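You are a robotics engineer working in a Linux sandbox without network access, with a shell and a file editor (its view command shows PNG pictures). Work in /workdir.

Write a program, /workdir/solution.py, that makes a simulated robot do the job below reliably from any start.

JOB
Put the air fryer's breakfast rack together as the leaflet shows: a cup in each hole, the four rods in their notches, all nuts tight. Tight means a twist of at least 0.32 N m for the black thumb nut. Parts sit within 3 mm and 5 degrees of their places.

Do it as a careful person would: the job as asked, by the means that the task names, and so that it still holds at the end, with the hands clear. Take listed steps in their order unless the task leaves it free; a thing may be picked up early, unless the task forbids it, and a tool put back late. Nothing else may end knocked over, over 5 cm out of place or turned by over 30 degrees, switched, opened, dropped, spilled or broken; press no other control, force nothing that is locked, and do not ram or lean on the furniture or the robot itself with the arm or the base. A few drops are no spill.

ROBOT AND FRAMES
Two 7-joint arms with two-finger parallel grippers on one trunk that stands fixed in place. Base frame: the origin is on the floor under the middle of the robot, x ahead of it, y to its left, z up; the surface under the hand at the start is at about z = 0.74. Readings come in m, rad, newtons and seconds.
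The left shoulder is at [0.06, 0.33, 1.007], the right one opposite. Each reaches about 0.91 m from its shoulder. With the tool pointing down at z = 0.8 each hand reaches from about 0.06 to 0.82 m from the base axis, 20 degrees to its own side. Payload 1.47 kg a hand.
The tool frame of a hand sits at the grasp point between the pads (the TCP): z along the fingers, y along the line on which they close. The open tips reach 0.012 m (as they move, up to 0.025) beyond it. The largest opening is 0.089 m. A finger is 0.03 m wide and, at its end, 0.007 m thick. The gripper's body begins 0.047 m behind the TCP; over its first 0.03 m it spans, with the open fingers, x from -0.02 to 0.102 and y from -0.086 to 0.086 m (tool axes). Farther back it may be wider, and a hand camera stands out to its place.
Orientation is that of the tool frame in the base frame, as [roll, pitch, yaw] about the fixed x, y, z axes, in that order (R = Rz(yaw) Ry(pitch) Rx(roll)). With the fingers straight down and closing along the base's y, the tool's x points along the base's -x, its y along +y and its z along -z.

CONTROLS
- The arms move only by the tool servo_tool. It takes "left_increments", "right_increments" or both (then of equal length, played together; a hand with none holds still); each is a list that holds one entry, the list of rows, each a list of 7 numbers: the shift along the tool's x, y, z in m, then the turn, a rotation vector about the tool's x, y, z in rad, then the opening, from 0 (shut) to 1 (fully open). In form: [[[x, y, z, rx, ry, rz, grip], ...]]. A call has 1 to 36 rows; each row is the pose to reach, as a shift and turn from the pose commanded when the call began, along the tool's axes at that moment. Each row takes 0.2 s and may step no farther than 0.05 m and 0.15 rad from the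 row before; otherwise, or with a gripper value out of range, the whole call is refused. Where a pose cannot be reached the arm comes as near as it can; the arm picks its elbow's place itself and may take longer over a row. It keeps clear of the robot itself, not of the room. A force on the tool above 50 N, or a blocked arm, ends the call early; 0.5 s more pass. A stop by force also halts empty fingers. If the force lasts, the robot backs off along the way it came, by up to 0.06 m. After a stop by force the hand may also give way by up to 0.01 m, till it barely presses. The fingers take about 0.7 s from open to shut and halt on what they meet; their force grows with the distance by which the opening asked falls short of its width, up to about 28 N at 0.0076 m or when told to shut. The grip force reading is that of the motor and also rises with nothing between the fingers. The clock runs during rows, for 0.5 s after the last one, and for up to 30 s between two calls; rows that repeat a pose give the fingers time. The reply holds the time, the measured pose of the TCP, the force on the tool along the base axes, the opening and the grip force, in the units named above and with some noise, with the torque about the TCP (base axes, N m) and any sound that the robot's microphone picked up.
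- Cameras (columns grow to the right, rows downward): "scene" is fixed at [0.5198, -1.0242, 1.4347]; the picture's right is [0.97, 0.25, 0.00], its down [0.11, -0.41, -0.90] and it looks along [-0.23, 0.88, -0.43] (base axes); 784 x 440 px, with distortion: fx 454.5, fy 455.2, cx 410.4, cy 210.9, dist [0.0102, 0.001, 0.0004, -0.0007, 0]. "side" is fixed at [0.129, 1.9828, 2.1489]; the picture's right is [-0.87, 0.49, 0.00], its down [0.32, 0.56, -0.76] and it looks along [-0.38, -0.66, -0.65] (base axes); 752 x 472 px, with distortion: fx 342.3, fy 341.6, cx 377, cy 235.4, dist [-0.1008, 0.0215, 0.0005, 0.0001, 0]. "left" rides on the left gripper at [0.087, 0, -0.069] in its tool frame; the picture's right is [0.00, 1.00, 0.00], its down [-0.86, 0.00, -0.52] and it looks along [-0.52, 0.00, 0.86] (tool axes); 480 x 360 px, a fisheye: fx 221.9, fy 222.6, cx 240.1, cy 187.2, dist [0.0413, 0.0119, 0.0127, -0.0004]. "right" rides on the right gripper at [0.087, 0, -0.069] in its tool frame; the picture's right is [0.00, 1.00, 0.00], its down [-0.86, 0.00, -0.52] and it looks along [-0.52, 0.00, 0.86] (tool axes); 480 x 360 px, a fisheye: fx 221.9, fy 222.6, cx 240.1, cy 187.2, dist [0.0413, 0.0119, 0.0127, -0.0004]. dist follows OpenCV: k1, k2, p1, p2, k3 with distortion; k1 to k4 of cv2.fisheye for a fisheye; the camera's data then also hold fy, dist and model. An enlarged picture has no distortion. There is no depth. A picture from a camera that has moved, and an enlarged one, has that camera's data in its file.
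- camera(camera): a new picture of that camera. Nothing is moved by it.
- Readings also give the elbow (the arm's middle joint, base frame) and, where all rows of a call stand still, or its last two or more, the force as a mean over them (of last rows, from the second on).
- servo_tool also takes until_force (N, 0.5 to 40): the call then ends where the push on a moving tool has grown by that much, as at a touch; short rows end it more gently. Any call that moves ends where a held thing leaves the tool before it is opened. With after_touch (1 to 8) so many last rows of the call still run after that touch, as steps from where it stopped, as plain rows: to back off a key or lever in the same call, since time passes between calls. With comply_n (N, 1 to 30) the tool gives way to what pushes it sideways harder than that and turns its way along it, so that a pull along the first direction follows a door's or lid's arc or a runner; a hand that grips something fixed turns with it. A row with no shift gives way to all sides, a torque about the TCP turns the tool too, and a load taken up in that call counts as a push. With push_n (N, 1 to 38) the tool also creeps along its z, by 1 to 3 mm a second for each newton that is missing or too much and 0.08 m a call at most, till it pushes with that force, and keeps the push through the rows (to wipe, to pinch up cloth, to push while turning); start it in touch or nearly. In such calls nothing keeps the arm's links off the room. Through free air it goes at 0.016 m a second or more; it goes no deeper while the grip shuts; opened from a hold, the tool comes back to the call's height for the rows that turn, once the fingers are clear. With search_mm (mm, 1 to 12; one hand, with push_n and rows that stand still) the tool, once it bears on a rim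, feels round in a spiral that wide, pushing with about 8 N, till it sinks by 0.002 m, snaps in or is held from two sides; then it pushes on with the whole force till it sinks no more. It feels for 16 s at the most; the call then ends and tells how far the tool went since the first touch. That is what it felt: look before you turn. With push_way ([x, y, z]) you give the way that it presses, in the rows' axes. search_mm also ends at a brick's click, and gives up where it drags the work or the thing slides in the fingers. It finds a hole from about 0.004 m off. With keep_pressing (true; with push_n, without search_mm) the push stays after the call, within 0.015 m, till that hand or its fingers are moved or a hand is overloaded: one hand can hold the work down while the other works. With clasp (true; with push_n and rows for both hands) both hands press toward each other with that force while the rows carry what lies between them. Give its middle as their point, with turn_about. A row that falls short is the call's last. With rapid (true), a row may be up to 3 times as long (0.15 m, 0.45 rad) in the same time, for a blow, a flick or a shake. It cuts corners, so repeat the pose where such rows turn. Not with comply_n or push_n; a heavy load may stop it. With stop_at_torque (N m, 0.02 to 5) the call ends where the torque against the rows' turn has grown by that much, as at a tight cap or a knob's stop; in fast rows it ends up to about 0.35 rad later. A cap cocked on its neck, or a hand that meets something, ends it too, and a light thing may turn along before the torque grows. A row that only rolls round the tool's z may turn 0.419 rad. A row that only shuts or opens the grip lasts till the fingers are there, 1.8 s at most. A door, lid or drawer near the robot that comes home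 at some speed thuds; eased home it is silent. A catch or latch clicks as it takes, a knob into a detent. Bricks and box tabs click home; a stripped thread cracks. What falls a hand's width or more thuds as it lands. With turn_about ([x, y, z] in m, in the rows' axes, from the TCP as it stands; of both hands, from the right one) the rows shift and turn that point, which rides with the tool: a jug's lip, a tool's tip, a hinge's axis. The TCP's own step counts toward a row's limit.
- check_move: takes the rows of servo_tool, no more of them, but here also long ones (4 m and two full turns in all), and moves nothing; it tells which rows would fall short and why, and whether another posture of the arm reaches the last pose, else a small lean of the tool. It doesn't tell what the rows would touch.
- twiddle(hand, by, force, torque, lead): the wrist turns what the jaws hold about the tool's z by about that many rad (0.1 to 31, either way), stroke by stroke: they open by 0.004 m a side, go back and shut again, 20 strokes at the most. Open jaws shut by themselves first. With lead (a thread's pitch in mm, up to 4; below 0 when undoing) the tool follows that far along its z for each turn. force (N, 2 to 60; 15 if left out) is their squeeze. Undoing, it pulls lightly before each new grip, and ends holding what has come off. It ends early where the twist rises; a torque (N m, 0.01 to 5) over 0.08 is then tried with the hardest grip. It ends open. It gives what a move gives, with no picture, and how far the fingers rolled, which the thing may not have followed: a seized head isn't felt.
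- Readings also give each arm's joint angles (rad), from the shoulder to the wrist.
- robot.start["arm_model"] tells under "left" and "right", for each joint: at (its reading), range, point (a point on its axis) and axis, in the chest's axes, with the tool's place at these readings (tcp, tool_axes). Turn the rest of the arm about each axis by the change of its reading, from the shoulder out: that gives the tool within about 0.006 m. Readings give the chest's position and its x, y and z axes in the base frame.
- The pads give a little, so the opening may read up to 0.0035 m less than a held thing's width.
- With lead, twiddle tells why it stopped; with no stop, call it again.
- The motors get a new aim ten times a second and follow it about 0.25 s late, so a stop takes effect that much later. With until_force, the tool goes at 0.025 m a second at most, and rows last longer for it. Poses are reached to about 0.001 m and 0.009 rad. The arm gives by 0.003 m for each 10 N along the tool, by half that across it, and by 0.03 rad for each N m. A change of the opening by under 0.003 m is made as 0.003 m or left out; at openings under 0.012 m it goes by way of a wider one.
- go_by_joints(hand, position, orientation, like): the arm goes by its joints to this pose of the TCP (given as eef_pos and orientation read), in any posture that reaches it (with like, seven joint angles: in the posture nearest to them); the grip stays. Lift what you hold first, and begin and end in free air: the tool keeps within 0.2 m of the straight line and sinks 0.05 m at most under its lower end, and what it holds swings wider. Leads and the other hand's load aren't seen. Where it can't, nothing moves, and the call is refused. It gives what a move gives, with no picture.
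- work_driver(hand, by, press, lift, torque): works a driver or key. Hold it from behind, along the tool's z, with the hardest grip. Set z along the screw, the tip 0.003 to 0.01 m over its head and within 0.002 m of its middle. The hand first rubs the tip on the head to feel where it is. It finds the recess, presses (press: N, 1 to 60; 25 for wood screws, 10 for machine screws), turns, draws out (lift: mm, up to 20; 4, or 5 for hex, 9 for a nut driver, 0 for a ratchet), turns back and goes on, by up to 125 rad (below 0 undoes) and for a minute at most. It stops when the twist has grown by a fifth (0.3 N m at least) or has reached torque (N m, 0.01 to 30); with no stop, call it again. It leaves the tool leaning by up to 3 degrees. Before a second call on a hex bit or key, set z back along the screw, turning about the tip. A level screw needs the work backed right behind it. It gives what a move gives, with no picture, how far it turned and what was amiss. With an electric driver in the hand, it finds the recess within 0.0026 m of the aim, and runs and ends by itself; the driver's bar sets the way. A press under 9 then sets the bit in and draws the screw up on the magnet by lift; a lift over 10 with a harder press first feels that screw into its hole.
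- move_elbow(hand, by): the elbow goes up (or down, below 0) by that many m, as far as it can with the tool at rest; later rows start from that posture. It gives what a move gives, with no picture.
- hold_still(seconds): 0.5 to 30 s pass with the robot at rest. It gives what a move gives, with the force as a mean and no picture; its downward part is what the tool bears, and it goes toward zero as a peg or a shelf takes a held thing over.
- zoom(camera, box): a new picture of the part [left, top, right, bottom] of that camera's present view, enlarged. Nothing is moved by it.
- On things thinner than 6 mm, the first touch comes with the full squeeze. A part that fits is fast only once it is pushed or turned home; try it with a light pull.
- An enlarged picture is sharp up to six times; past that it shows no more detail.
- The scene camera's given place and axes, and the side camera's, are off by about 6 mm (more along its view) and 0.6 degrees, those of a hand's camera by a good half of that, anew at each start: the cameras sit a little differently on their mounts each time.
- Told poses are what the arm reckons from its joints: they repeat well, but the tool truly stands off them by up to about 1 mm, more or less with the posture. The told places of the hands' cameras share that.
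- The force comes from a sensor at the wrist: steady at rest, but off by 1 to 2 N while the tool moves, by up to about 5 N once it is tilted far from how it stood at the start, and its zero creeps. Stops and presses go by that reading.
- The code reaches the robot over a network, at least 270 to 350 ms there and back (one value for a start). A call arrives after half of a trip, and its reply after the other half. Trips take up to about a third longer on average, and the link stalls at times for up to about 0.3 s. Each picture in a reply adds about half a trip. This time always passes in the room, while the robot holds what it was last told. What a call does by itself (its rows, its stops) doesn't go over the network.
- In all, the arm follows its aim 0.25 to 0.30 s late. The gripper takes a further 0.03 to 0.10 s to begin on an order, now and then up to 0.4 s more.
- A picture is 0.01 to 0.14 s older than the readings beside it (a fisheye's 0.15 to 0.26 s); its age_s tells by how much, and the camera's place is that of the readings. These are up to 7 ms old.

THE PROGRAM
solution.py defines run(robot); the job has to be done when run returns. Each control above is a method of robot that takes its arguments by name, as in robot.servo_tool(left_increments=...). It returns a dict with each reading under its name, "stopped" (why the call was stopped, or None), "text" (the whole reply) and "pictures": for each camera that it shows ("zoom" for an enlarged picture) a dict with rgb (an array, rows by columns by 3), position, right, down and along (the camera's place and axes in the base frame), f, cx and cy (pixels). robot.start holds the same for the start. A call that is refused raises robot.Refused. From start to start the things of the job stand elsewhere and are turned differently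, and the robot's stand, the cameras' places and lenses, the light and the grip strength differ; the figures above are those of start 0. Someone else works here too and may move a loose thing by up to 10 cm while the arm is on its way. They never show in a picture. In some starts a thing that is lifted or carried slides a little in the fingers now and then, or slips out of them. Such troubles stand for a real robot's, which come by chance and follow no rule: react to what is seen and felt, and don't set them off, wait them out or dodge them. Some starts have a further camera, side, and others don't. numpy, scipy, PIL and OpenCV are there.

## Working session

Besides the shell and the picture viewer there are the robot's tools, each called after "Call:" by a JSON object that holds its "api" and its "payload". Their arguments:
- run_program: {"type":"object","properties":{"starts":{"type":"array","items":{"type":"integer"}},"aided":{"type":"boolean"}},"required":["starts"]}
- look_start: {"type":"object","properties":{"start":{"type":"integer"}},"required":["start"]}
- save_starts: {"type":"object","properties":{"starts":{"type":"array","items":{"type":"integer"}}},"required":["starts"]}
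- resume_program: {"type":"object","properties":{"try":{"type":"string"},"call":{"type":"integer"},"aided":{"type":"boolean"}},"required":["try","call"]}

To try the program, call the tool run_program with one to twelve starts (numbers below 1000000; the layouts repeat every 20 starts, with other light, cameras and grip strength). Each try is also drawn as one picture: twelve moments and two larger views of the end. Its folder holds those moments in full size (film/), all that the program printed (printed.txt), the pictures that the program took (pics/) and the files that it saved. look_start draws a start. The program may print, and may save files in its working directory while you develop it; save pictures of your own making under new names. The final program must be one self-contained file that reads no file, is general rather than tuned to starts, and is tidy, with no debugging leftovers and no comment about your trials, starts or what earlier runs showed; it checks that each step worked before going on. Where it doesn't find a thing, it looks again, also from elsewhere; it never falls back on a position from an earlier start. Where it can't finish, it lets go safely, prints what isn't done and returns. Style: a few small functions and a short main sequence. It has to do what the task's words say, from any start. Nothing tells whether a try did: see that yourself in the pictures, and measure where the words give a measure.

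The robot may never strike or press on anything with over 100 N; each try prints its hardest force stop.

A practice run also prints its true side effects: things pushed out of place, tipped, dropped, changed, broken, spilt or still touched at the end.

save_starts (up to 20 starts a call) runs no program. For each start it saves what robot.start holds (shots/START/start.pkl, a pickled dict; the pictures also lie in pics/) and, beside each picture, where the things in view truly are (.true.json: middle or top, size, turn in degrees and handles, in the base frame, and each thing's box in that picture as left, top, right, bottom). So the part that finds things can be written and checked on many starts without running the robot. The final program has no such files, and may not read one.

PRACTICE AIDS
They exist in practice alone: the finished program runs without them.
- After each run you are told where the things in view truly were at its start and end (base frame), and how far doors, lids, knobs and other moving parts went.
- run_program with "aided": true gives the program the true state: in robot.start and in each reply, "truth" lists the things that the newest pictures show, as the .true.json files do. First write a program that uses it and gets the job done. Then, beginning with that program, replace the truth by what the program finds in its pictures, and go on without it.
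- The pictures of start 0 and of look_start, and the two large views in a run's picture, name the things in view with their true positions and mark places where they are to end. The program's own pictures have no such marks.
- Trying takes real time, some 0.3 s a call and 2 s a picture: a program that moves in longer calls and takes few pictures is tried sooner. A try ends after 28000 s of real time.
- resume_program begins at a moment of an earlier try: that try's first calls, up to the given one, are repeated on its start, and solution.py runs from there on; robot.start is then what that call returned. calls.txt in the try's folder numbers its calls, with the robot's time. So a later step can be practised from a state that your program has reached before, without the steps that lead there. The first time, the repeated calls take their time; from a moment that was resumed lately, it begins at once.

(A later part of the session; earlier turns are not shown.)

Call:
{"api": "run_program", "payload": {"starts": [56,57,58,59,60,61,62,63,64,65,66,67]}}

```text
start 56: the program ran to its end; ended at 302 s after 194 calls; force stops 0; side effects: none; picture: runs/051_start56/film.png
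truly, at the start (base frame, m): rack base middle [0.498, 0.097, 0.79], turned 21.0 degrees; cup plate middle [0.603, 0.366, 0.766], turned -88.0 degrees; egg cup middle [0.476, 0.439, 0.759], turned -88.0 degrees; egg cup middle [0.478, 0.363, 0.759], turned -88.0 degrees; egg cup middle [0.48, 0.287, 0.759], turned -88.0 degrees; egg cup middle [0.402, 0.437, 0.759], turned -88.0 degrees; egg cup middle [0.404, 0.361, 0.759], turned -88.0 degrees; egg cup middle [0.406, 0.285, 0.759], turned -88.0 degrees; side frame middle [0.663, -0.16, 0.775], turned -90.0 degrees; keeper bar middle [0.581, -0.16, 0.756], turned -90.0 degrees; side frame middle [0.623, -0.16, 0.775], turned -90.0 degrees; keeper bar middle [0.543, -0.16, 0.756], turned -90.0 degrees; sausage rod middle [0.503, -0.205, 0.758], turned 0.0 degrees; sausage rod middle [0.465, -0.205, 0.758], turned 0.0 degrees; sausage rod middle [0.427, -0.205, 0.758], turned 0.0 degrees; sausage rod middle [0.389, -0.205, 0.758], turned 0.0 degrees
truly, at the end (base frame, m): rack base middle [0.462, 0.039, 0.79], turned 0.0 degrees; cup plate middle [0.461, 0.039, 0.769], turned -180.0 degrees; egg cup middle [0.477, 0.441, 0.759], turned -93.0 degrees; egg cup middle [0.478, 0.363, 0.759], turned -88.0 degrees; egg cup middle [0.48, 0.287, 0.759], turned -88.0 degrees; egg cup middle [0.402, 0.437, 0.759], turned -88.0 degrees; egg cup middle [0.404, 0.361, 0.759], turned -88.0 degrees; egg cup middle [0.406, 0.285, 0.759], turned -88.0 degrees; side frame middle [0.663, -0.16, 0.775], turned -90.0 degrees; keeper bar middle [0.581, -0.16, 0.756], turned -90.0 degrees; side frame middle [0.623, -0.16, 0.775], turned -90.0 degrees; keeper bar middle [0.543, -0.16, 0.756], turned -90.0 degrees; sausage rod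 middle [0.503, -0.205, 0.758], turned 0.0 degrees; sausage rod middle [0.465, -0.205, 0.758], turned 0.0 degrees; sausage rod middle [0.427, -0.205, 0.758], turned 0.0 degrees; sausage rod middle [0.389, -0.205, 0.758], turned 0.0 degrees
Attempt 1: the egg cup didn't go home
Attempt 2: the egg cup didn't go home
Attempt 3: the egg cup didn't go home
Attempt 4: the egg cup didn't go home
Attempt 5: the egg cup didn't go home
Attempt 6: the egg cup didn't go home
Attempt 7: the egg cup didn't go home
Attempt 8: the egg cup didn't go home
Not done: egg cup, egg cup, egg cup, egg cup, egg cup, egg cup, side frame, side frame, sausage rod, sausage rod, sausage rod, sausage rod, keeper bar, keeper bar, thumb nut, thumb nut, thumb nut, thumb nut, tightening the nuts

start 57: the program ran to its end; ended at 1571 s after 830 calls; force stops 0; side effects: none; picture: runs/051_start57/film.png
truly, at the start (base frame, m): rack base middle [0.596, -0.022, 0.79], turned 8.0 degrees; cup plate middle [0.6, 0.265, 0.766], turned -90.0 degrees; egg cup middle [0.482, 0.374, 0.759], turned 30.0 degrees; egg cup middle [0.475, 0.265, 0.759], turned -90.0 degrees; egg cup middle [0.475, 0.189, 0.759], turned -90.0 degrees; egg cup middle [0.401, 0.341, 0.759], turned -90.0 degrees; egg cup middle [0.401, 0.265, 0.759], turned -90.0 degrees; egg cup middle [0.401, 0.189, 0.759], turned -90.0 degrees; side frame middle [0.663, -0.26, 0.775], turned -90.0 degrees; keeper bar middle [0.581, -0.26, 0.756], turned -90.0 degrees; side frame middle [0.623, -0.26, 0.775], turned -90.0 degrees; keeper bar middle [0.543, -0.26, 0.756], turned -90.0 degrees; sausage rod middle [0.503, -0.305, 0.758], turned 0.0 degrees; sausage rod middle [0.465, -0.305, 0.758], turned 0.0 degrees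; sausage rod middle [0.427, -0.305, 0.758], turned 0.0 degrees; sausage rod middle [0.389, -0.305, 0.758], turned 0.0 degrees
truly, at the end (base frame, m): rack base middle [0.463, -0.061, 0.79], turned -1.0 degrees; cup plate middle [0.462, -0.062, 0.769], turned -1.0 degrees; egg cup middle [0.516, -0.032, 0.759], turned -156.0 degrees; egg cup middle [0.461, -0.095, 0.759], turned -171.0 degrees; egg cup middle [0.463, -0.03, 0.759], turned -163.0 degrees; egg cup middle [0.41, -0.029, 0.759], turned -93.0 degrees; egg cup middle [0.408, -0.093, 0.759], turned -78.0 degrees; egg cup middle [0.515, -0.095, 0.759], turned 110.0 degrees; side frame middle [0.372, -0.06, 0.792], turned -91.0 degrees; keeper bar middle [0.371, -0.059, 0.827], turned -91.0 degrees; side frame middle [0.555, -0.064, 0.792], turned -91.0 degrees; keeper bar middle [0.555, -0.062, 0.827], turned -92.0 degrees; sausage rod middle [0.462, -0.102, 0.814], turned -91.0 degrees; sausage rod middle [0.463, -0.076, 0.814], turned -91.0 degrees; sausage rod middle [0.463, -0.049, 0.814], turned -91.0 degrees; sausage rod middle [0.464, -0.021, 0.814], turned -91.0 degrees

start 58: the program ran to its end; ended at 1650 s after 840 calls; force stops 0; side effects: none; picture: runs/051_start58/film.png
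truly, at the start (base frame, m): rack base middle [0.484, 0.051, 0.79], turned 15.0 degrees; cup plate middle [0.5, 0.365, 0.766], turned -90.0 degrees; egg cup middle [0.375, 0.441, 0.759], turned -90.0 degrees; egg cup middle [0.375, 0.365, 0.759], turned -90.0 degrees; egg cup middle [0.375, 0.289, 0.759], turned -90.0 degrees; egg cup middle [0.301, 0.441, 0.759], turned -90.0 degrees; egg cup middle [0.301, 0.365, 0.759], turned -90.0 degrees; egg cup middle [0.301, 0.289, 0.759], turned -90.0 degrees; side frame middle [0.563, -0.16, 0.775], turned -90.0 degrees; keeper bar middle [0.481, -0.16, 0.756], turned -90.0 degrees; side frame middle [0.523, -0.16, 0.775], turned -90.0 degrees; keeper bar middle [0.443, -0.16, 0.756], turned -90.0 degrees; sausage rod middle [0.403, -0.205, 0.758], turned 0.0 degrees; sausage rod middle [0.365, -0.205, 0.758], turned 0.0 degrees; sausage rod middle [0.327, -0.205, 0.758], turned 0.0 degrees; sausage rod middle [0.289, -0.205, 0.758], turned 0.0 degrees
truly, at the end (base frame, m): rack base middle [0.364, 0.039, 0.79], turned -2.0 degrees; cup plate middle [0.364, 0.038, 0.769], turned 178.0 degrees; egg cup middle [0.365, 0.069, 0.759], turned 160.0 degrees; egg cup middle [0.363, 0.005, 0.759], turned 170.0 degrees; egg cup middle [0.312, 0.071, 0.759], turned -94.0 degrees; egg cup middle [0.418, 0.068, 0.759], turned 66.0 degrees; egg cup middle [0.416, 0.004, 0.759], turned 79.0 degrees; egg cup middle [0.31, 0.008, 0.759], turned -81.0 degrees; side frame middle [0.273, 0.041, 0.792], turned -91.0 degrees; keeper bar middle [0.273, 0.042, 0.827], turned -92.0 degrees; side frame middle [0.457, 0.037, 0.792], turned -92.0 degrees; keeper bar middle [0.456, 0.037, 0.827], turned -92.0 degrees; sausage rod middle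 [0.363, -0.002, 0.814], turned -91.0 degrees; sausage rod middle [0.364, 0.025, 0.814], turned -91.0 degrees; sausage rod middle [0.366, 0.052, 0.814], turned -91.0 degrees; sausage rod middle [0.367, 0.08, 0.814], turned -91.0 degrees
Attempt 1: the fingers missed the egg cup

start 59: the program ran to its end; ended at 2243 s after 1237 calls; force stops 3, the hardest at 81 N; side effects: none; picture: runs/051_start59/film.png
truly, at the start (base frame, m): rack base middle [0.505, 0.107, 0.79], turned 21.0 degrees; cup plate middle [0.6, 0.365, 0.766], turned -90.0 degrees; egg cup middle [0.475, 0.441, 0.759], turned -90.0 degrees; egg cup middle [0.475, 0.365, 0.759], turned -90.0 degrees; egg cup middle [0.475, 0.289, 0.759], turned -90.0 degrees; egg cup middle [0.401, 0.441, 0.759], turned -90.0 degrees; egg cup middle [0.401, 0.365, 0.759], turned -90.0 degrees; egg cup middle [0.401, 0.289, 0.759], turned -90.0 degrees; side frame middle [0.665, -0.164, 0.775], turned -93.0 degrees; keeper bar middle [0.583, -0.16, 0.756], turned -93.0 degrees; side frame middle [0.625, -0.162, 0.775], turned -93.0 degrees; keeper bar middle [0.545, -0.158, 0.756], turned -93.0 degrees; sausage rod middle [0.502, -0.2, 0.758], turned -3.0 degrees; sausage rod middle [0.464, -0.198, 0.758], turned -3.0 degrees; sausage rod middle [0.426, -0.196, 0.758], turned -3.0 degrees; sausage rod middle [0.388, -0.194, 0.758], turned -3.0 degrees
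truly, at the end (base frame, m): rack base middle [0.481, 0.057, 0.79], turned -4.0 degrees; cup plate middle [0.481, 0.057, 0.769], turned 176.0 degrees; egg cup middle [0.483, 0.088, 0.759], turned 159.0 degrees; egg cup middle [0.536, 0.085, 0.759], turned 80.0 degrees; egg cup middle [0.478, 0.023, 0.759], turned -178.0 degrees; egg cup middle [0.532, 0.02, 0.759], turned 68.0 degrees; egg cup middle [0.426, 0.028, 0.759], turned -101.0 degrees; egg cup middle [0.43, 0.092, 0.759], turned -87.0 degrees; side frame middle [0.39, 0.064, 0.792], turned -94.0 degrees; keeper bar middle [0.39, 0.065, 0.827], turned -94.0 degrees; side frame middle [0.573, 0.05, 0.792], turned -94.0 degrees; keeper bar middle [0.573, 0.051, 0.827], turned -95.0 degrees; sausage rod middle [0.479, 0.017, 0.814], turned 86.0 degrees; sausage rod middle [0.48, 0.043, 0.814], turned -95.0 degrees; sausage rod middle [0.482, 0.07, 0.814], turned -94.0 degrees; sausage rod middle [0.485, 0.097, 0.814], turned -94.0 degrees
Attempt 1: the thumb nut isn't on its seat
Attempt 2: the thumb nut isn't on its seat
Attempt 1: the fingers met something on the way to the thumb nut
Attempt 2: the fingers met something on the way to the thumb nut
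Attempt 3: the fingers met something on the way to the thumb nut
Attempt 4: the fingers met something on the way to the thumb nut
Attempt 5: stopped in row 4 (right hand): the force on the tool passed its limit at 60 N (the readings are from after the stop); the commanded pose is now the measured one
Attempt 6: the fingers met something on the way to the thumb nut
Attempt 7: stopped in row 4 (right hand): the force on the tool passed its limit at 55 N (the readings are from after the stop); the commanded pose is now the measured one
Attempt 8: stopped in row 2 (right hand): the force on the tool passed its limit at 81 N (the readings are from after the stop); the commanded pose is now the measured one
Not done: thumb nut, thumb nut, tightening the nuts

start 60: the program ran to its end; ended at 1673 s after 828 calls; force stops 0; side effects: none; picture: runs/051_start60/film.png
truly, at the start (base frame, m): rack base middle [0.475, 0.138, 0.79], turned 177.0 degrees; cup plate middle [0.55, 0.415, 0.766], turned -90.0 degrees; egg cup middle [0.433, 0.519, 0.759], turned -143.0 degrees; egg cup middle [0.425, 0.415, 0.759], turned -90.0 degrees; egg cup middle [0.425, 0.339, 0.759], turned -90.0 degrees; egg cup middle [0.351, 0.491, 0.759], turned -90.0 degrees; egg cup middle [0.351, 0.415, 0.759], turned -90.0 degrees; egg cup middle [0.351, 0.339, 0.759], turned -90.0 degrees; side frame middle [0.613, -0.11, 0.775], turned -90.0 degrees; keeper bar middle [0.531, -0.11, 0.756], turned -90.0 degrees; side frame middle [0.573, -0.11, 0.775], turned -90.0 degrees; keeper bar middle [0.493, -0.11, 0.756], turned -90.0 degrees; sausage rod middle [0.453, -0.155, 0.758], turned 0.0 degrees; sausage rod middle [0.415, -0.155, 0.758], turned 0.0 degrees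; sausage rod middle [0.377, -0.155, 0.758], turned 0.0 degrees; sausage rod middle [0.339, -0.155, 0.758], turned 0.0 degrees
truly, at the end (base frame, m): rack base middle [0.414, 0.093, 0.79], turned -179.0 degrees; cup plate middle [0.413, 0.092, 0.769], turned -179.0 degrees; egg cup middle [0.413, 0.06, 0.759], turned 99.0 degrees; egg cup middle [0.414, 0.124, 0.759], turned 165.0 degrees; egg cup middle [0.361, 0.124, 0.759], turned -91.0 degrees; egg cup middle [0.466, 0.125, 0.759], turned 62.0 degrees; egg cup middle [0.467, 0.061, 0.759], turned 72.0 degrees; egg cup middle [0.361, 0.06, 0.759], turned -92.0 degrees; side frame middle [0.323, 0.091, 0.792], turned -90.0 degrees; keeper bar middle [0.323, 0.092, 0.827], turned -90.0 degrees; side frame middle [0.507, 0.094, 0.792], turned -89.0 degrees; keeper bar middle [0.506, 0.094, 0.827], turned -90.0 degrees; sausage rod middle [0.415, 0.052, 0.814], turned -89.0 degrees; sausage rod middle [0.415, 0.078, 0.814], turned -89.0 degrees; sausage rod middle [0.414, 0.105, 0.814], turned -89.0 degrees; sausage rod middle [0.414, 0.134, 0.814], turned -89.0 degrees

start 61: the program ran to its end; ended at 1607 s after 832 calls; force stops 0; side effects: none; picture: runs/051_start61/film.png
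truly, at the start (base frame, m): rack base middle [0.551, 0.073, 0.79], turned 106.0 degrees; cup plate middle [0.615, 0.369, 0.766], turned -90.0 degrees; egg cup middle [0.49, 0.445, 0.759], turned -90.0 degrees; egg cup middle [0.49, 0.369, 0.759], turned -90.0 degrees; egg cup middle [0.49, 0.293, 0.759], turned -90.0 degrees; egg cup middle [0.416, 0.445, 0.759], turned -90.0 degrees; egg cup middle [0.416, 0.369, 0.759], turned -90.0 degrees; egg cup middle [0.416, 0.293, 0.759], turned -90.0 degrees; side frame middle [0.663, -0.16, 0.775], turned -90.0 degrees; keeper bar middle [0.581, -0.16, 0.756], turned -90.0 degrees; side frame middle [0.623, -0.16, 0.775], turned -90.0 degrees; keeper bar middle [0.543, -0.16, 0.756], turned -90.0 degrees; sausage rod middle [0.503, -0.205, 0.758], turned 0.0 degrees; sausage rod middle [0.465, -0.205, 0.758], turned 0.0 degrees; sausage rod middle [0.427, -0.205, 0.758], turned 0.0 degrees; sausage rod middle [0.389, -0.205, 0.758], turned 0.0 degrees
truly, at the end (base frame, m): rack base middle [0.465, 0.043, 0.79], turned 180.0 degrees; cup plate middle [0.464, 0.042, 0.769], turned 180.0 degrees; egg cup middle [0.463, 0.073, 0.759], turned 162.0 degrees; egg cup middle [0.517, 0.073, 0.759], turned 84.0 degrees; egg cup middle [0.412, 0.074, 0.759], turned -85.0 degrees; egg cup middle [0.463, 0.01, 0.759], turned 162.0 degrees; egg cup middle [0.517, 0.009, 0.759], turned 83.0 degrees; egg cup middle [0.411, 0.01, 0.759], turned -83.0 degrees; side frame middle [0.373, 0.043, 0.792], turned -90.0 degrees; keeper bar middle [0.373, 0.044, 0.827], turned -90.0 degrees; side frame middle [0.557, 0.042, 0.792], turned -90.0 degrees; keeper bar middle [0.557, 0.043, 0.827], turned -90.0 degrees; sausage rod middle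 [0.465, 0.003, 0.814], turned -90.0 degrees; sausage rod middle [0.464, 0.03, 0.814], turned -90.0 degrees; sausage rod middle [0.465, 0.056, 0.814], turned -90.0 degrees; sausage rod middle [0.465, 0.083, 0.814], turned -90.0 degrees

start 62: the program ran to its end; ended at 1682 s after 849 calls; force stops 0; side effects: none; picture: runs/051_start62/film.png
truly, at the start (base frame, m): rack base middle [0.394, 0.074, 0.79], turned 74.0 degrees; cup plate middle [0.501, 0.36, 0.766], turned -90.0 degrees; egg cup middle [0.376, 0.436, 0.759], turned -90.0 degrees; egg cup middle [0.376, 0.36, 0.759], turned -90.0 degrees; egg cup middle [0.376, 0.284, 0.759], turned -90.0 degrees; egg cup middle [0.302, 0.436, 0.759], turned -90.0 degrees; egg cup middle [0.302, 0.36, 0.759], turned -90.0 degrees; egg cup middle [0.302, 0.284, 0.759], turned -90.0 degrees; side frame middle [0.563, -0.16, 0.775], turned -90.0 degrees; keeper bar middle [0.481, -0.16, 0.756], turned -90.0 degrees; side frame middle [0.523, -0.16, 0.775], turned -90.0 degrees; keeper bar middle [0.443, -0.16, 0.756], turned -90.0 degrees; sausage rod middle [0.403, -0.205, 0.758], turned 0.0 degrees; sausage rod middle [0.365, -0.205, 0.758], turned 0.0 degrees; sausage rod middle [0.327, -0.205, 0.758], turned 0.0 degrees; sausage rod middle [0.289, -0.205, 0.758], turned 0.0 degrees
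truly, at the end (base frame, m): rack base middle [0.366, 0.041, 0.79], turned -1.0 degrees; cup plate middle [0.365, 0.04, 0.769], turned -1.0 degrees; egg cup middle [0.365, 0.008, 0.759], turned 161.0 degrees; egg cup middle [0.366, 0.071, 0.759], turned 173.0 degrees; egg cup middle [0.312, 0.072, 0.759], turned -81.0 degrees; egg cup middle [0.311, 0.008, 0.759], turned -113.0 degrees; egg cup middle [0.418, 0.007, 0.759], turned 81.0 degrees; egg cup middle [0.419, 0.071, 0.759], turned 101.0 degrees; side frame middle [0.458, 0.04, 0.792], turned -91.0 degrees; keeper bar middle [0.457, 0.04, 0.827], turned -91.0 degrees; side frame middle [0.274, 0.042, 0.792], turned -91.0 degrees; keeper bar middle [0.274, 0.041, 0.827], turned -91.0 degrees; sausage rod middle [0.366, 0.082, 0.814], turned -91.0 degrees; sausage rod middle [0.367, 0.055, 0.814], turned -91.0 degrees; sausage rod middle [0.366, 0.028, 0.814], turned -91.0 degrees; sausage rod middle [0.366, 0.001, 0.814], turned -91.0 degrees
Attempt 1: the fingers missed the thumb nut

start 63: the program ran to its end; ended at 1633 s after 816 calls; force stops 0; side effects: none; picture: runs/051_start63/film.png
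truly, at the start (base frame, m): rack base middle [0.41, 0.17, 0.79], turned -177.0 degrees; cup plate middle [0.5, 0.465, 0.766], turned -90.0 degrees; egg cup middle [0.37, 0.549, 0.759], turned 61.0 degrees; egg cup middle [0.375, 0.465, 0.759], turned -90.0 degrees; egg cup middle [0.375, 0.389, 0.759], turned -90.0 degrees; egg cup middle [0.301, 0.541, 0.759], turned -90.0 degrees; egg cup middle [0.301, 0.465, 0.759], turned -90.0 degrees; egg cup middle [0.301, 0.389, 0.759], turned -90.0 degrees; side frame middle [0.563, -0.06, 0.775], turned -90.0 degrees; keeper bar middle [0.481, -0.06, 0.756], turned -90.0 degrees; side frame middle [0.523, -0.06, 0.775], turned -90.0 degrees; keeper bar middle [0.443, -0.06, 0.756], turned -90.0 degrees; sausage rod middle [0.403, -0.105, 0.758], turned 0.0 degrees; sausage rod middle [0.365, -0.105, 0.758], turned 0.0 degrees; sausage rod middle [0.327, -0.105, 0.758], turned 0.0 degrees; sausage rod middle [0.289, -0.105, 0.758], turned 0.0 degrees
truly, at the end (base frame, m): rack base middle [0.367, 0.144, 0.79], turned 178.0 degrees; cup plate middle [0.366, 0.143, 0.769], turned 178.0 degrees; egg cup middle [0.367, 0.175, 0.759], turned -66.0 degrees; egg cup middle [0.42, 0.174, 0.759], turned 67.0 degrees; egg cup middle [0.418, 0.11, 0.759], turned 75.0 degrees; egg cup middle [0.365, 0.11, 0.759], turned 135.0 degrees; egg cup middle [0.314, 0.177, 0.759], turned -121.0 degrees; egg cup middle [0.311, 0.114, 0.759], turned -108.0 degrees; side frame middle [0.275, 0.147, 0.792], turned -92.0 degrees; keeper bar middle [0.276, 0.148, 0.827], turned -92.0 degrees; side frame middle [0.459, 0.14, 0.792], turned -92.0 degrees; keeper bar middle [0.458, 0.141, 0.827], turned -92.0 degrees; sausage rod middle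 [0.365, 0.102, 0.814], turned -92.0 degrees; sausage rod middle [0.366, 0.129, 0.814], turned -92.0 degrees; sausage rod middle [0.368, 0.156, 0.814], turned -92.0 degrees; sausage rod middle [0.368, 0.184, 0.814], turned -92.0 degrees

start 64: the program ran to its end; ended at 1690 s after 836 calls; force stops 0; side effects: none; picture: runs/051_start64/film.png
truly, at the start (base frame, m): rack base middle [0.443, 0.088, 0.79], turned -154.0 degrees; cup plate middle [0.5, 0.365, 0.766], turned -90.0 degrees; egg cup middle [0.375, 0.441, 0.759], turned -90.0 degrees; egg cup middle [0.375, 0.365, 0.759], turned -90.0 degrees; egg cup middle [0.375, 0.289, 0.759], turned -90.0 degrees; egg cup middle [0.301, 0.441, 0.759], turned -90.0 degrees; egg cup middle [0.301, 0.365, 0.759], turned -90.0 degrees; egg cup middle [0.301, 0.289, 0.759], turned -90.0 degrees; side frame middle [0.563, -0.16, 0.775], turned -90.0 degrees; keeper bar middle [0.481, -0.16, 0.756], turned -90.0 degrees; side frame middle [0.523, -0.16, 0.775], turned -90.0 degrees; keeper bar middle [0.443, -0.16, 0.756], turned -90.0 degrees; sausage rod middle [0.402, -0.205, 0.758], turned 0.0 degrees; sausage rod middle [0.364, -0.205, 0.758], turned 0.0 degrees; sausage rod middle [0.326, -0.205, 0.758], turned 0.0 degrees; sausage rod middle [0.288, -0.205, 0.758], turned 0.0 degrees
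truly, at the end (base frame, m): rack base middle [0.361, 0.041, 0.79], turned 179.0 degrees; cup plate middle [0.361, 0.04, 0.769], turned 179.0 degrees; egg cup middle [0.361, 0.071, 0.759], turned 161.0 degrees; egg cup middle [0.36, 0.007, 0.759], turned -166.0 degrees; egg cup middle [0.414, 0.008, 0.759], turned 98.0 degrees; egg cup middle [0.414, 0.073, 0.759], turned 71.0 degrees; egg cup middle [0.308, 0.073, 0.759], turned -100.0 degrees; egg cup middle [0.308, 0.008, 0.759], turned -79.0 degrees; side frame middle [0.269, 0.041, 0.792], turned -91.0 degrees; keeper bar middle [0.27, 0.042, 0.827], turned -91.0 degrees; side frame middle [0.453, 0.04, 0.792], turned -91.0 degrees; keeper bar middle [0.453, 0.04, 0.827], turned -91.0 degrees; sausage rod middle [0.361, 0.0, 0.814], turned -90.0 degrees; sausage rod middle [0.361, 0.026, 0.814], turned -91.0 degrees; sausage rod middle [0.362, 0.053, 0.814], turned -91.0 degrees; sausage rod middle [0.362, 0.081, 0.814], turned -91.0 degrees
Attempt 1: the fingers missed the egg cup

start 65: the program ran to its end; ended at 1588 s after 832 calls; force stops 0; side effects: none; picture: runs/051_start65/film.png
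truly, at the start (base frame, m): rack base middle [0.396, 0.132, 0.79], turned -55.0 degrees; cup plate middle [0.5, 0.415, 0.766], turned -90.0 degrees; egg cup middle [0.388, 0.502, 0.759], turned -91.0 degrees; egg cup middle [0.375, 0.415, 0.759], turned -90.0 degrees; egg cup middle [0.375, 0.339, 0.759], turned -90.0 degrees; egg cup middle [0.301, 0.491, 0.759], turned -90.0 degrees; egg cup middle [0.301, 0.415, 0.759], turned -90.0 degrees; egg cup middle [0.301, 0.339, 0.759], turned -90.0 degrees; side frame middle [0.563, -0.11, 0.775], turned -90.0 degrees; keeper bar middle [0.481, -0.11, 0.756], turned -90.0 degrees; side frame middle [0.523, -0.11, 0.775], turned -90.0 degrees; keeper bar middle [0.443, -0.11, 0.756], turned -90.0 degrees; sausage rod middle [0.402, -0.155, 0.758], turned 0.0 degrees; sausage rod middle [0.364, -0.155, 0.758], turned 0.0 degrees; sausage rod middle [0.326, -0.155, 0.758], turned 0.0 degrees; sausage rod middle [0.288, -0.155, 0.758], turned 0.0 degrees
truly, at the end (base frame, m): rack base middle [0.363, 0.09, 0.79], turned -1.0 degrees; cup plate middle [0.363, 0.089, 0.769], turned 179.0 degrees; egg cup middle [0.363, 0.12, 0.759], turned 152.0 degrees; egg cup middle [0.415, 0.055, 0.759], turned 72.0 degrees; egg cup middle [0.31, 0.123, 0.759], turned -93.0 degrees; egg cup middle [0.416, 0.12, 0.759], turned 55.0 degrees; egg cup middle [0.362, 0.057, 0.759], turned 160.0 degrees; egg cup middle [0.309, 0.058, 0.759], turned -94.0 degrees; side frame middle [0.272, 0.092, 0.792], turned -91.0 degrees; keeper bar middle [0.272, 0.093, 0.827], turned -91.0 degrees; side frame middle [0.455, 0.088, 0.792], turned -91.0 degrees; keeper bar middle [0.455, 0.089, 0.827], turned -91.0 degrees; sausage rod middle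 [0.363, 0.05, 0.814], turned -91.0 degrees; sausage rod middle [0.362, 0.076, 0.814], turned -91.0 degrees; sausage rod middle [0.364, 0.104, 0.814], turned -91.0 degrees; sausage rod middle [0.364, 0.131, 0.814], turned -91.0 degrees

start 66: the program ran to its end; ended at 1722 s after 852 calls; force stops 0; side effects: none; picture: runs/051_start66/film.png
truly, at the start (base frame, m): rack base middle [0.546, 0.166, 0.79], turned -101.0 degrees; cup plate middle [0.55, 0.465, 0.766], turned -90.0 degrees; egg cup middle [0.425, 0.541, 0.759], turned -90.0 degrees; egg cup middle [0.425, 0.465, 0.759], turned -90.0 degrees; egg cup middle [0.425, 0.389, 0.759], turned -90.0 degrees; egg cup middle [0.351, 0.541, 0.759], turned -90.0 degrees; egg cup middle [0.351, 0.465, 0.759], turned -90.0 degrees; egg cup middle [0.351, 0.389, 0.759], turned -90.0 degrees; side frame middle [0.613, -0.06, 0.775], turned -90.0 degrees; keeper bar middle [0.531, -0.06, 0.756], turned -90.0 degrees; side frame middle [0.573, -0.06, 0.775], turned -90.0 degrees; keeper bar middle [0.493, -0.06, 0.756], turned -90.0 degrees; sausage rod middle [0.452, -0.105, 0.758], turned 0.0 degrees; sausage rod middle [0.414, -0.105, 0.758], turned 0.0 degrees; sausage rod middle [0.376, -0.105, 0.758], turned 0.0 degrees; sausage rod middle [0.338, -0.105, 0.758], turned 0.0 degrees
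truly, at the end (base frame, m): rack base middle [0.412, 0.14, 0.79], turned 179.0 degrees; cup plate middle [0.412, 0.14, 0.769], turned -1.0 degrees; egg cup middle [0.411, 0.107, 0.759], turned 150.0 degrees; egg cup middle [0.412, 0.171, 0.759], turned 160.0 degrees; egg cup middle [0.466, 0.171, 0.759], turned 79.0 degrees; egg cup middle [0.358, 0.109, 0.759], turned -137.0 degrees; egg cup middle [0.36, 0.172, 0.759], turned -115.0 degrees; egg cup middle [0.464, 0.106, 0.759], turned 75.0 degrees; side frame middle [0.505, 0.139, 0.792], turned -91.0 degrees; keeper bar middle [0.504, 0.139, 0.827], turned -91.0 degrees; side frame middle [0.32, 0.143, 0.792], turned -91.0 degrees; keeper bar middle [0.321, 0.143, 0.827], turned -92.0 degrees; sausage rod middle [0.413, 0.182, 0.814], turned -91.0 degrees; sausage rod middle [0.412, 0.155, 0.814], turned -91.0 degrees; sausage rod middle [0.411, 0.128, 0.814], turned -91.0 degrees; sausage rod middle [0.411, 0.101, 0.814], turned -91.0 degrees

start 67: the program ran to its end; ended at 1603 s after 860 calls; force stops 0; side effects: none; picture: runs/051_start67/film.png
truly, at the start (base frame, m): rack base middle [0.507, 0.011, 0.79], turned 18.0 degrees; cup plate middle [0.547, 0.31, 0.766], turned -93.0 degrees; egg cup middle [0.426, 0.392, 0.759], turned -93.0 degrees; egg cup middle [0.422, 0.316, 0.759], turned -93.0 degrees; egg cup middle [0.418, 0.241, 0.759], turned -93.0 degrees; egg cup middle [0.352, 0.396, 0.759], turned -93.0 degrees; egg cup middle [0.348, 0.32, 0.759], turned -93.0 degrees; egg cup middle [0.344, 0.244, 0.759], turned -93.0 degrees; side frame middle [0.613, -0.21, 0.775], turned -90.0 degrees; keeper bar middle [0.531, -0.21, 0.756], turned -90.0 degrees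; side frame middle [0.573, -0.21, 0.775], turned -90.0 degrees; keeper bar middle [0.493, -0.21, 0.756], turned -90.0 degrees; sausage rod middle [0.453, -0.255, 0.758], turned 0.0 degrees; sausage rod middle [0.415, -0.255, 0.758], turned 0.0 degrees; sausage rod middle [0.377, -0.255, 0.758], turned 0.0 degrees; sausage rod middle [0.339, -0.255, 0.758], turned 0.0 degrees
truly, at the end (base frame, m): rack base middle [0.417, -0.009, 0.79], turned -1.0 degrees; cup plate middle [0.418, -0.009, 0.769], turned 179.0 degrees; egg cup middle [0.364, 0.024, 0.759], turned -106.0 degrees; egg cup middle [0.416, -0.043, 0.759], turned 179.0 degrees; egg cup middle [0.417, 0.022, 0.759], turned -165.0 degrees; egg cup middle [0.364, -0.042, 0.759], turned -107.0 degrees; egg cup middle [0.47, 0.022, 0.759], turned 89.0 degrees; egg cup middle [0.47, -0.043, 0.759], turned 104.0 degrees; side frame middle [0.326, -0.007, 0.792], turned -91.0 degrees; keeper bar middle [0.326, -0.007, 0.827], turned -91.0 degrees; side frame middle [0.509, -0.011, 0.792], turned -91.0 degrees; keeper bar middle [0.509, -0.01, 0.827], turned -91.0 degrees; sausage rod middle [0.418, -0.05, 0.814], turned -91.0 degrees; sausage rod middle [0.417, -0.023, 0.814], turned -91.0 degrees; sausage rod middle [0.418, 0.004, 0.814], turned -91.0 degrees; sausage rod middle [0.419, 0.032, 0.814], turned -91.0 degrees
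Attempt 1: stopped in row 4 (right hand): the held thing left the tool; the commanded pose is now the measured one
```

```bash
cd /workdir; ls runs/051_start56 runs/051_start56/film; ls runs/051_start56/pics | grep png | tr '\n' ' ' | cut -c1-1500; echo; sed -n '95,135p' runs/051_start56/calls.txt | tr '\n' ';'
```

```text
runs/051_start56:
calls.txt
film
film.png
pics
printed.txt
solution.py

runs/051_start56/film:
00_0s.png
01_20s.png
02_47s.png
03_71s.png
04_88s.png
05_103s.png
06_132s.png
07_158s.png
08_186s.png
09_220s.png
10_272s.png
11_302s.png
000_left.png 000_right.png 000_scene.png 000_side.png 006_right.png 010_zoom.png 013_zoom.png 017_zoom.png 021_zoom.png 025_right.png 031_left.png 035_zoom.png 038_zoom.png 042_zoom.png 046_zoom.png 050_left.png 053_left.png 058_zoom.png 059_zoom.png 071_zoom.png 073_zoom.png 074_zoom.png 075_zoom.png 076_zoom.png 077_zoom.png 078_zoom.png 091_zoom.png 092_zoom.png 096_zoom.png 098_zoom.png 113_left.png 116_zoom.png 128_zoom.png 129_zoom.png 130_zoom.png 139_zoom.png 140_zoom.png 142_zoom.png 151_zoom.png 152_zoom.png 153_zoom.png 163_zoom.png 164_zoom.png 165_zoom.png 174_zoom.png 175_zoom.png 176_zoom.png 185_zoom.png 186_zoom.png 187_zoom.png 196_zoom.png 197_zoom.png 199_zoom.png 209_zoom.png 210_zoom.png 211_zoom.png 

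95 156.3 s servo_tool;96 158.0 s servo_tool;97 159.6 s servo_tool;98 162.2 s servo_tool;99 163.9 s servo_tool;100 165.6 s servo_tool;101 167.0 s servo_tool;102 169.2 s go_by_joints;103 170.4 s servo_tool;104 170.7 s zoom;105 171.6 s zoom;106 172.2 s zoom;107 173.8 s servo_tool;108 176.2 s servo_tool;109 178.2 s servo_tool;110 180.1 s servo_tool;111 182.5 s servo_tool;112 183.9 s go_by_joints;113 185.1 s servo_tool;114 185.4 s zoom;115 186.2 s zoom;116 186.8 s zoom;117 188.2 s servo_tool;118 190.5 s servo_tool;119 192.5 s servo_tool;120 194.3 s servo_tool;121 196.8 s servo_tool;122 198.0 s go_by_joints;123 199.2 s servo_tool;124 199.5 s zoom;125 200.3 s zoom;126 201.0 s zoom;127 202.3 s servo_tool;128 204.6 s servo_tool;129 206.1 s servo_tool;130 207.8 s servo_tool;131 209.5 s servo_tool;132 211.9 s servo_tool;133 213.3 s go_by_joints;134 214.5 s servo_tool;135 214.8 s zoom;
```

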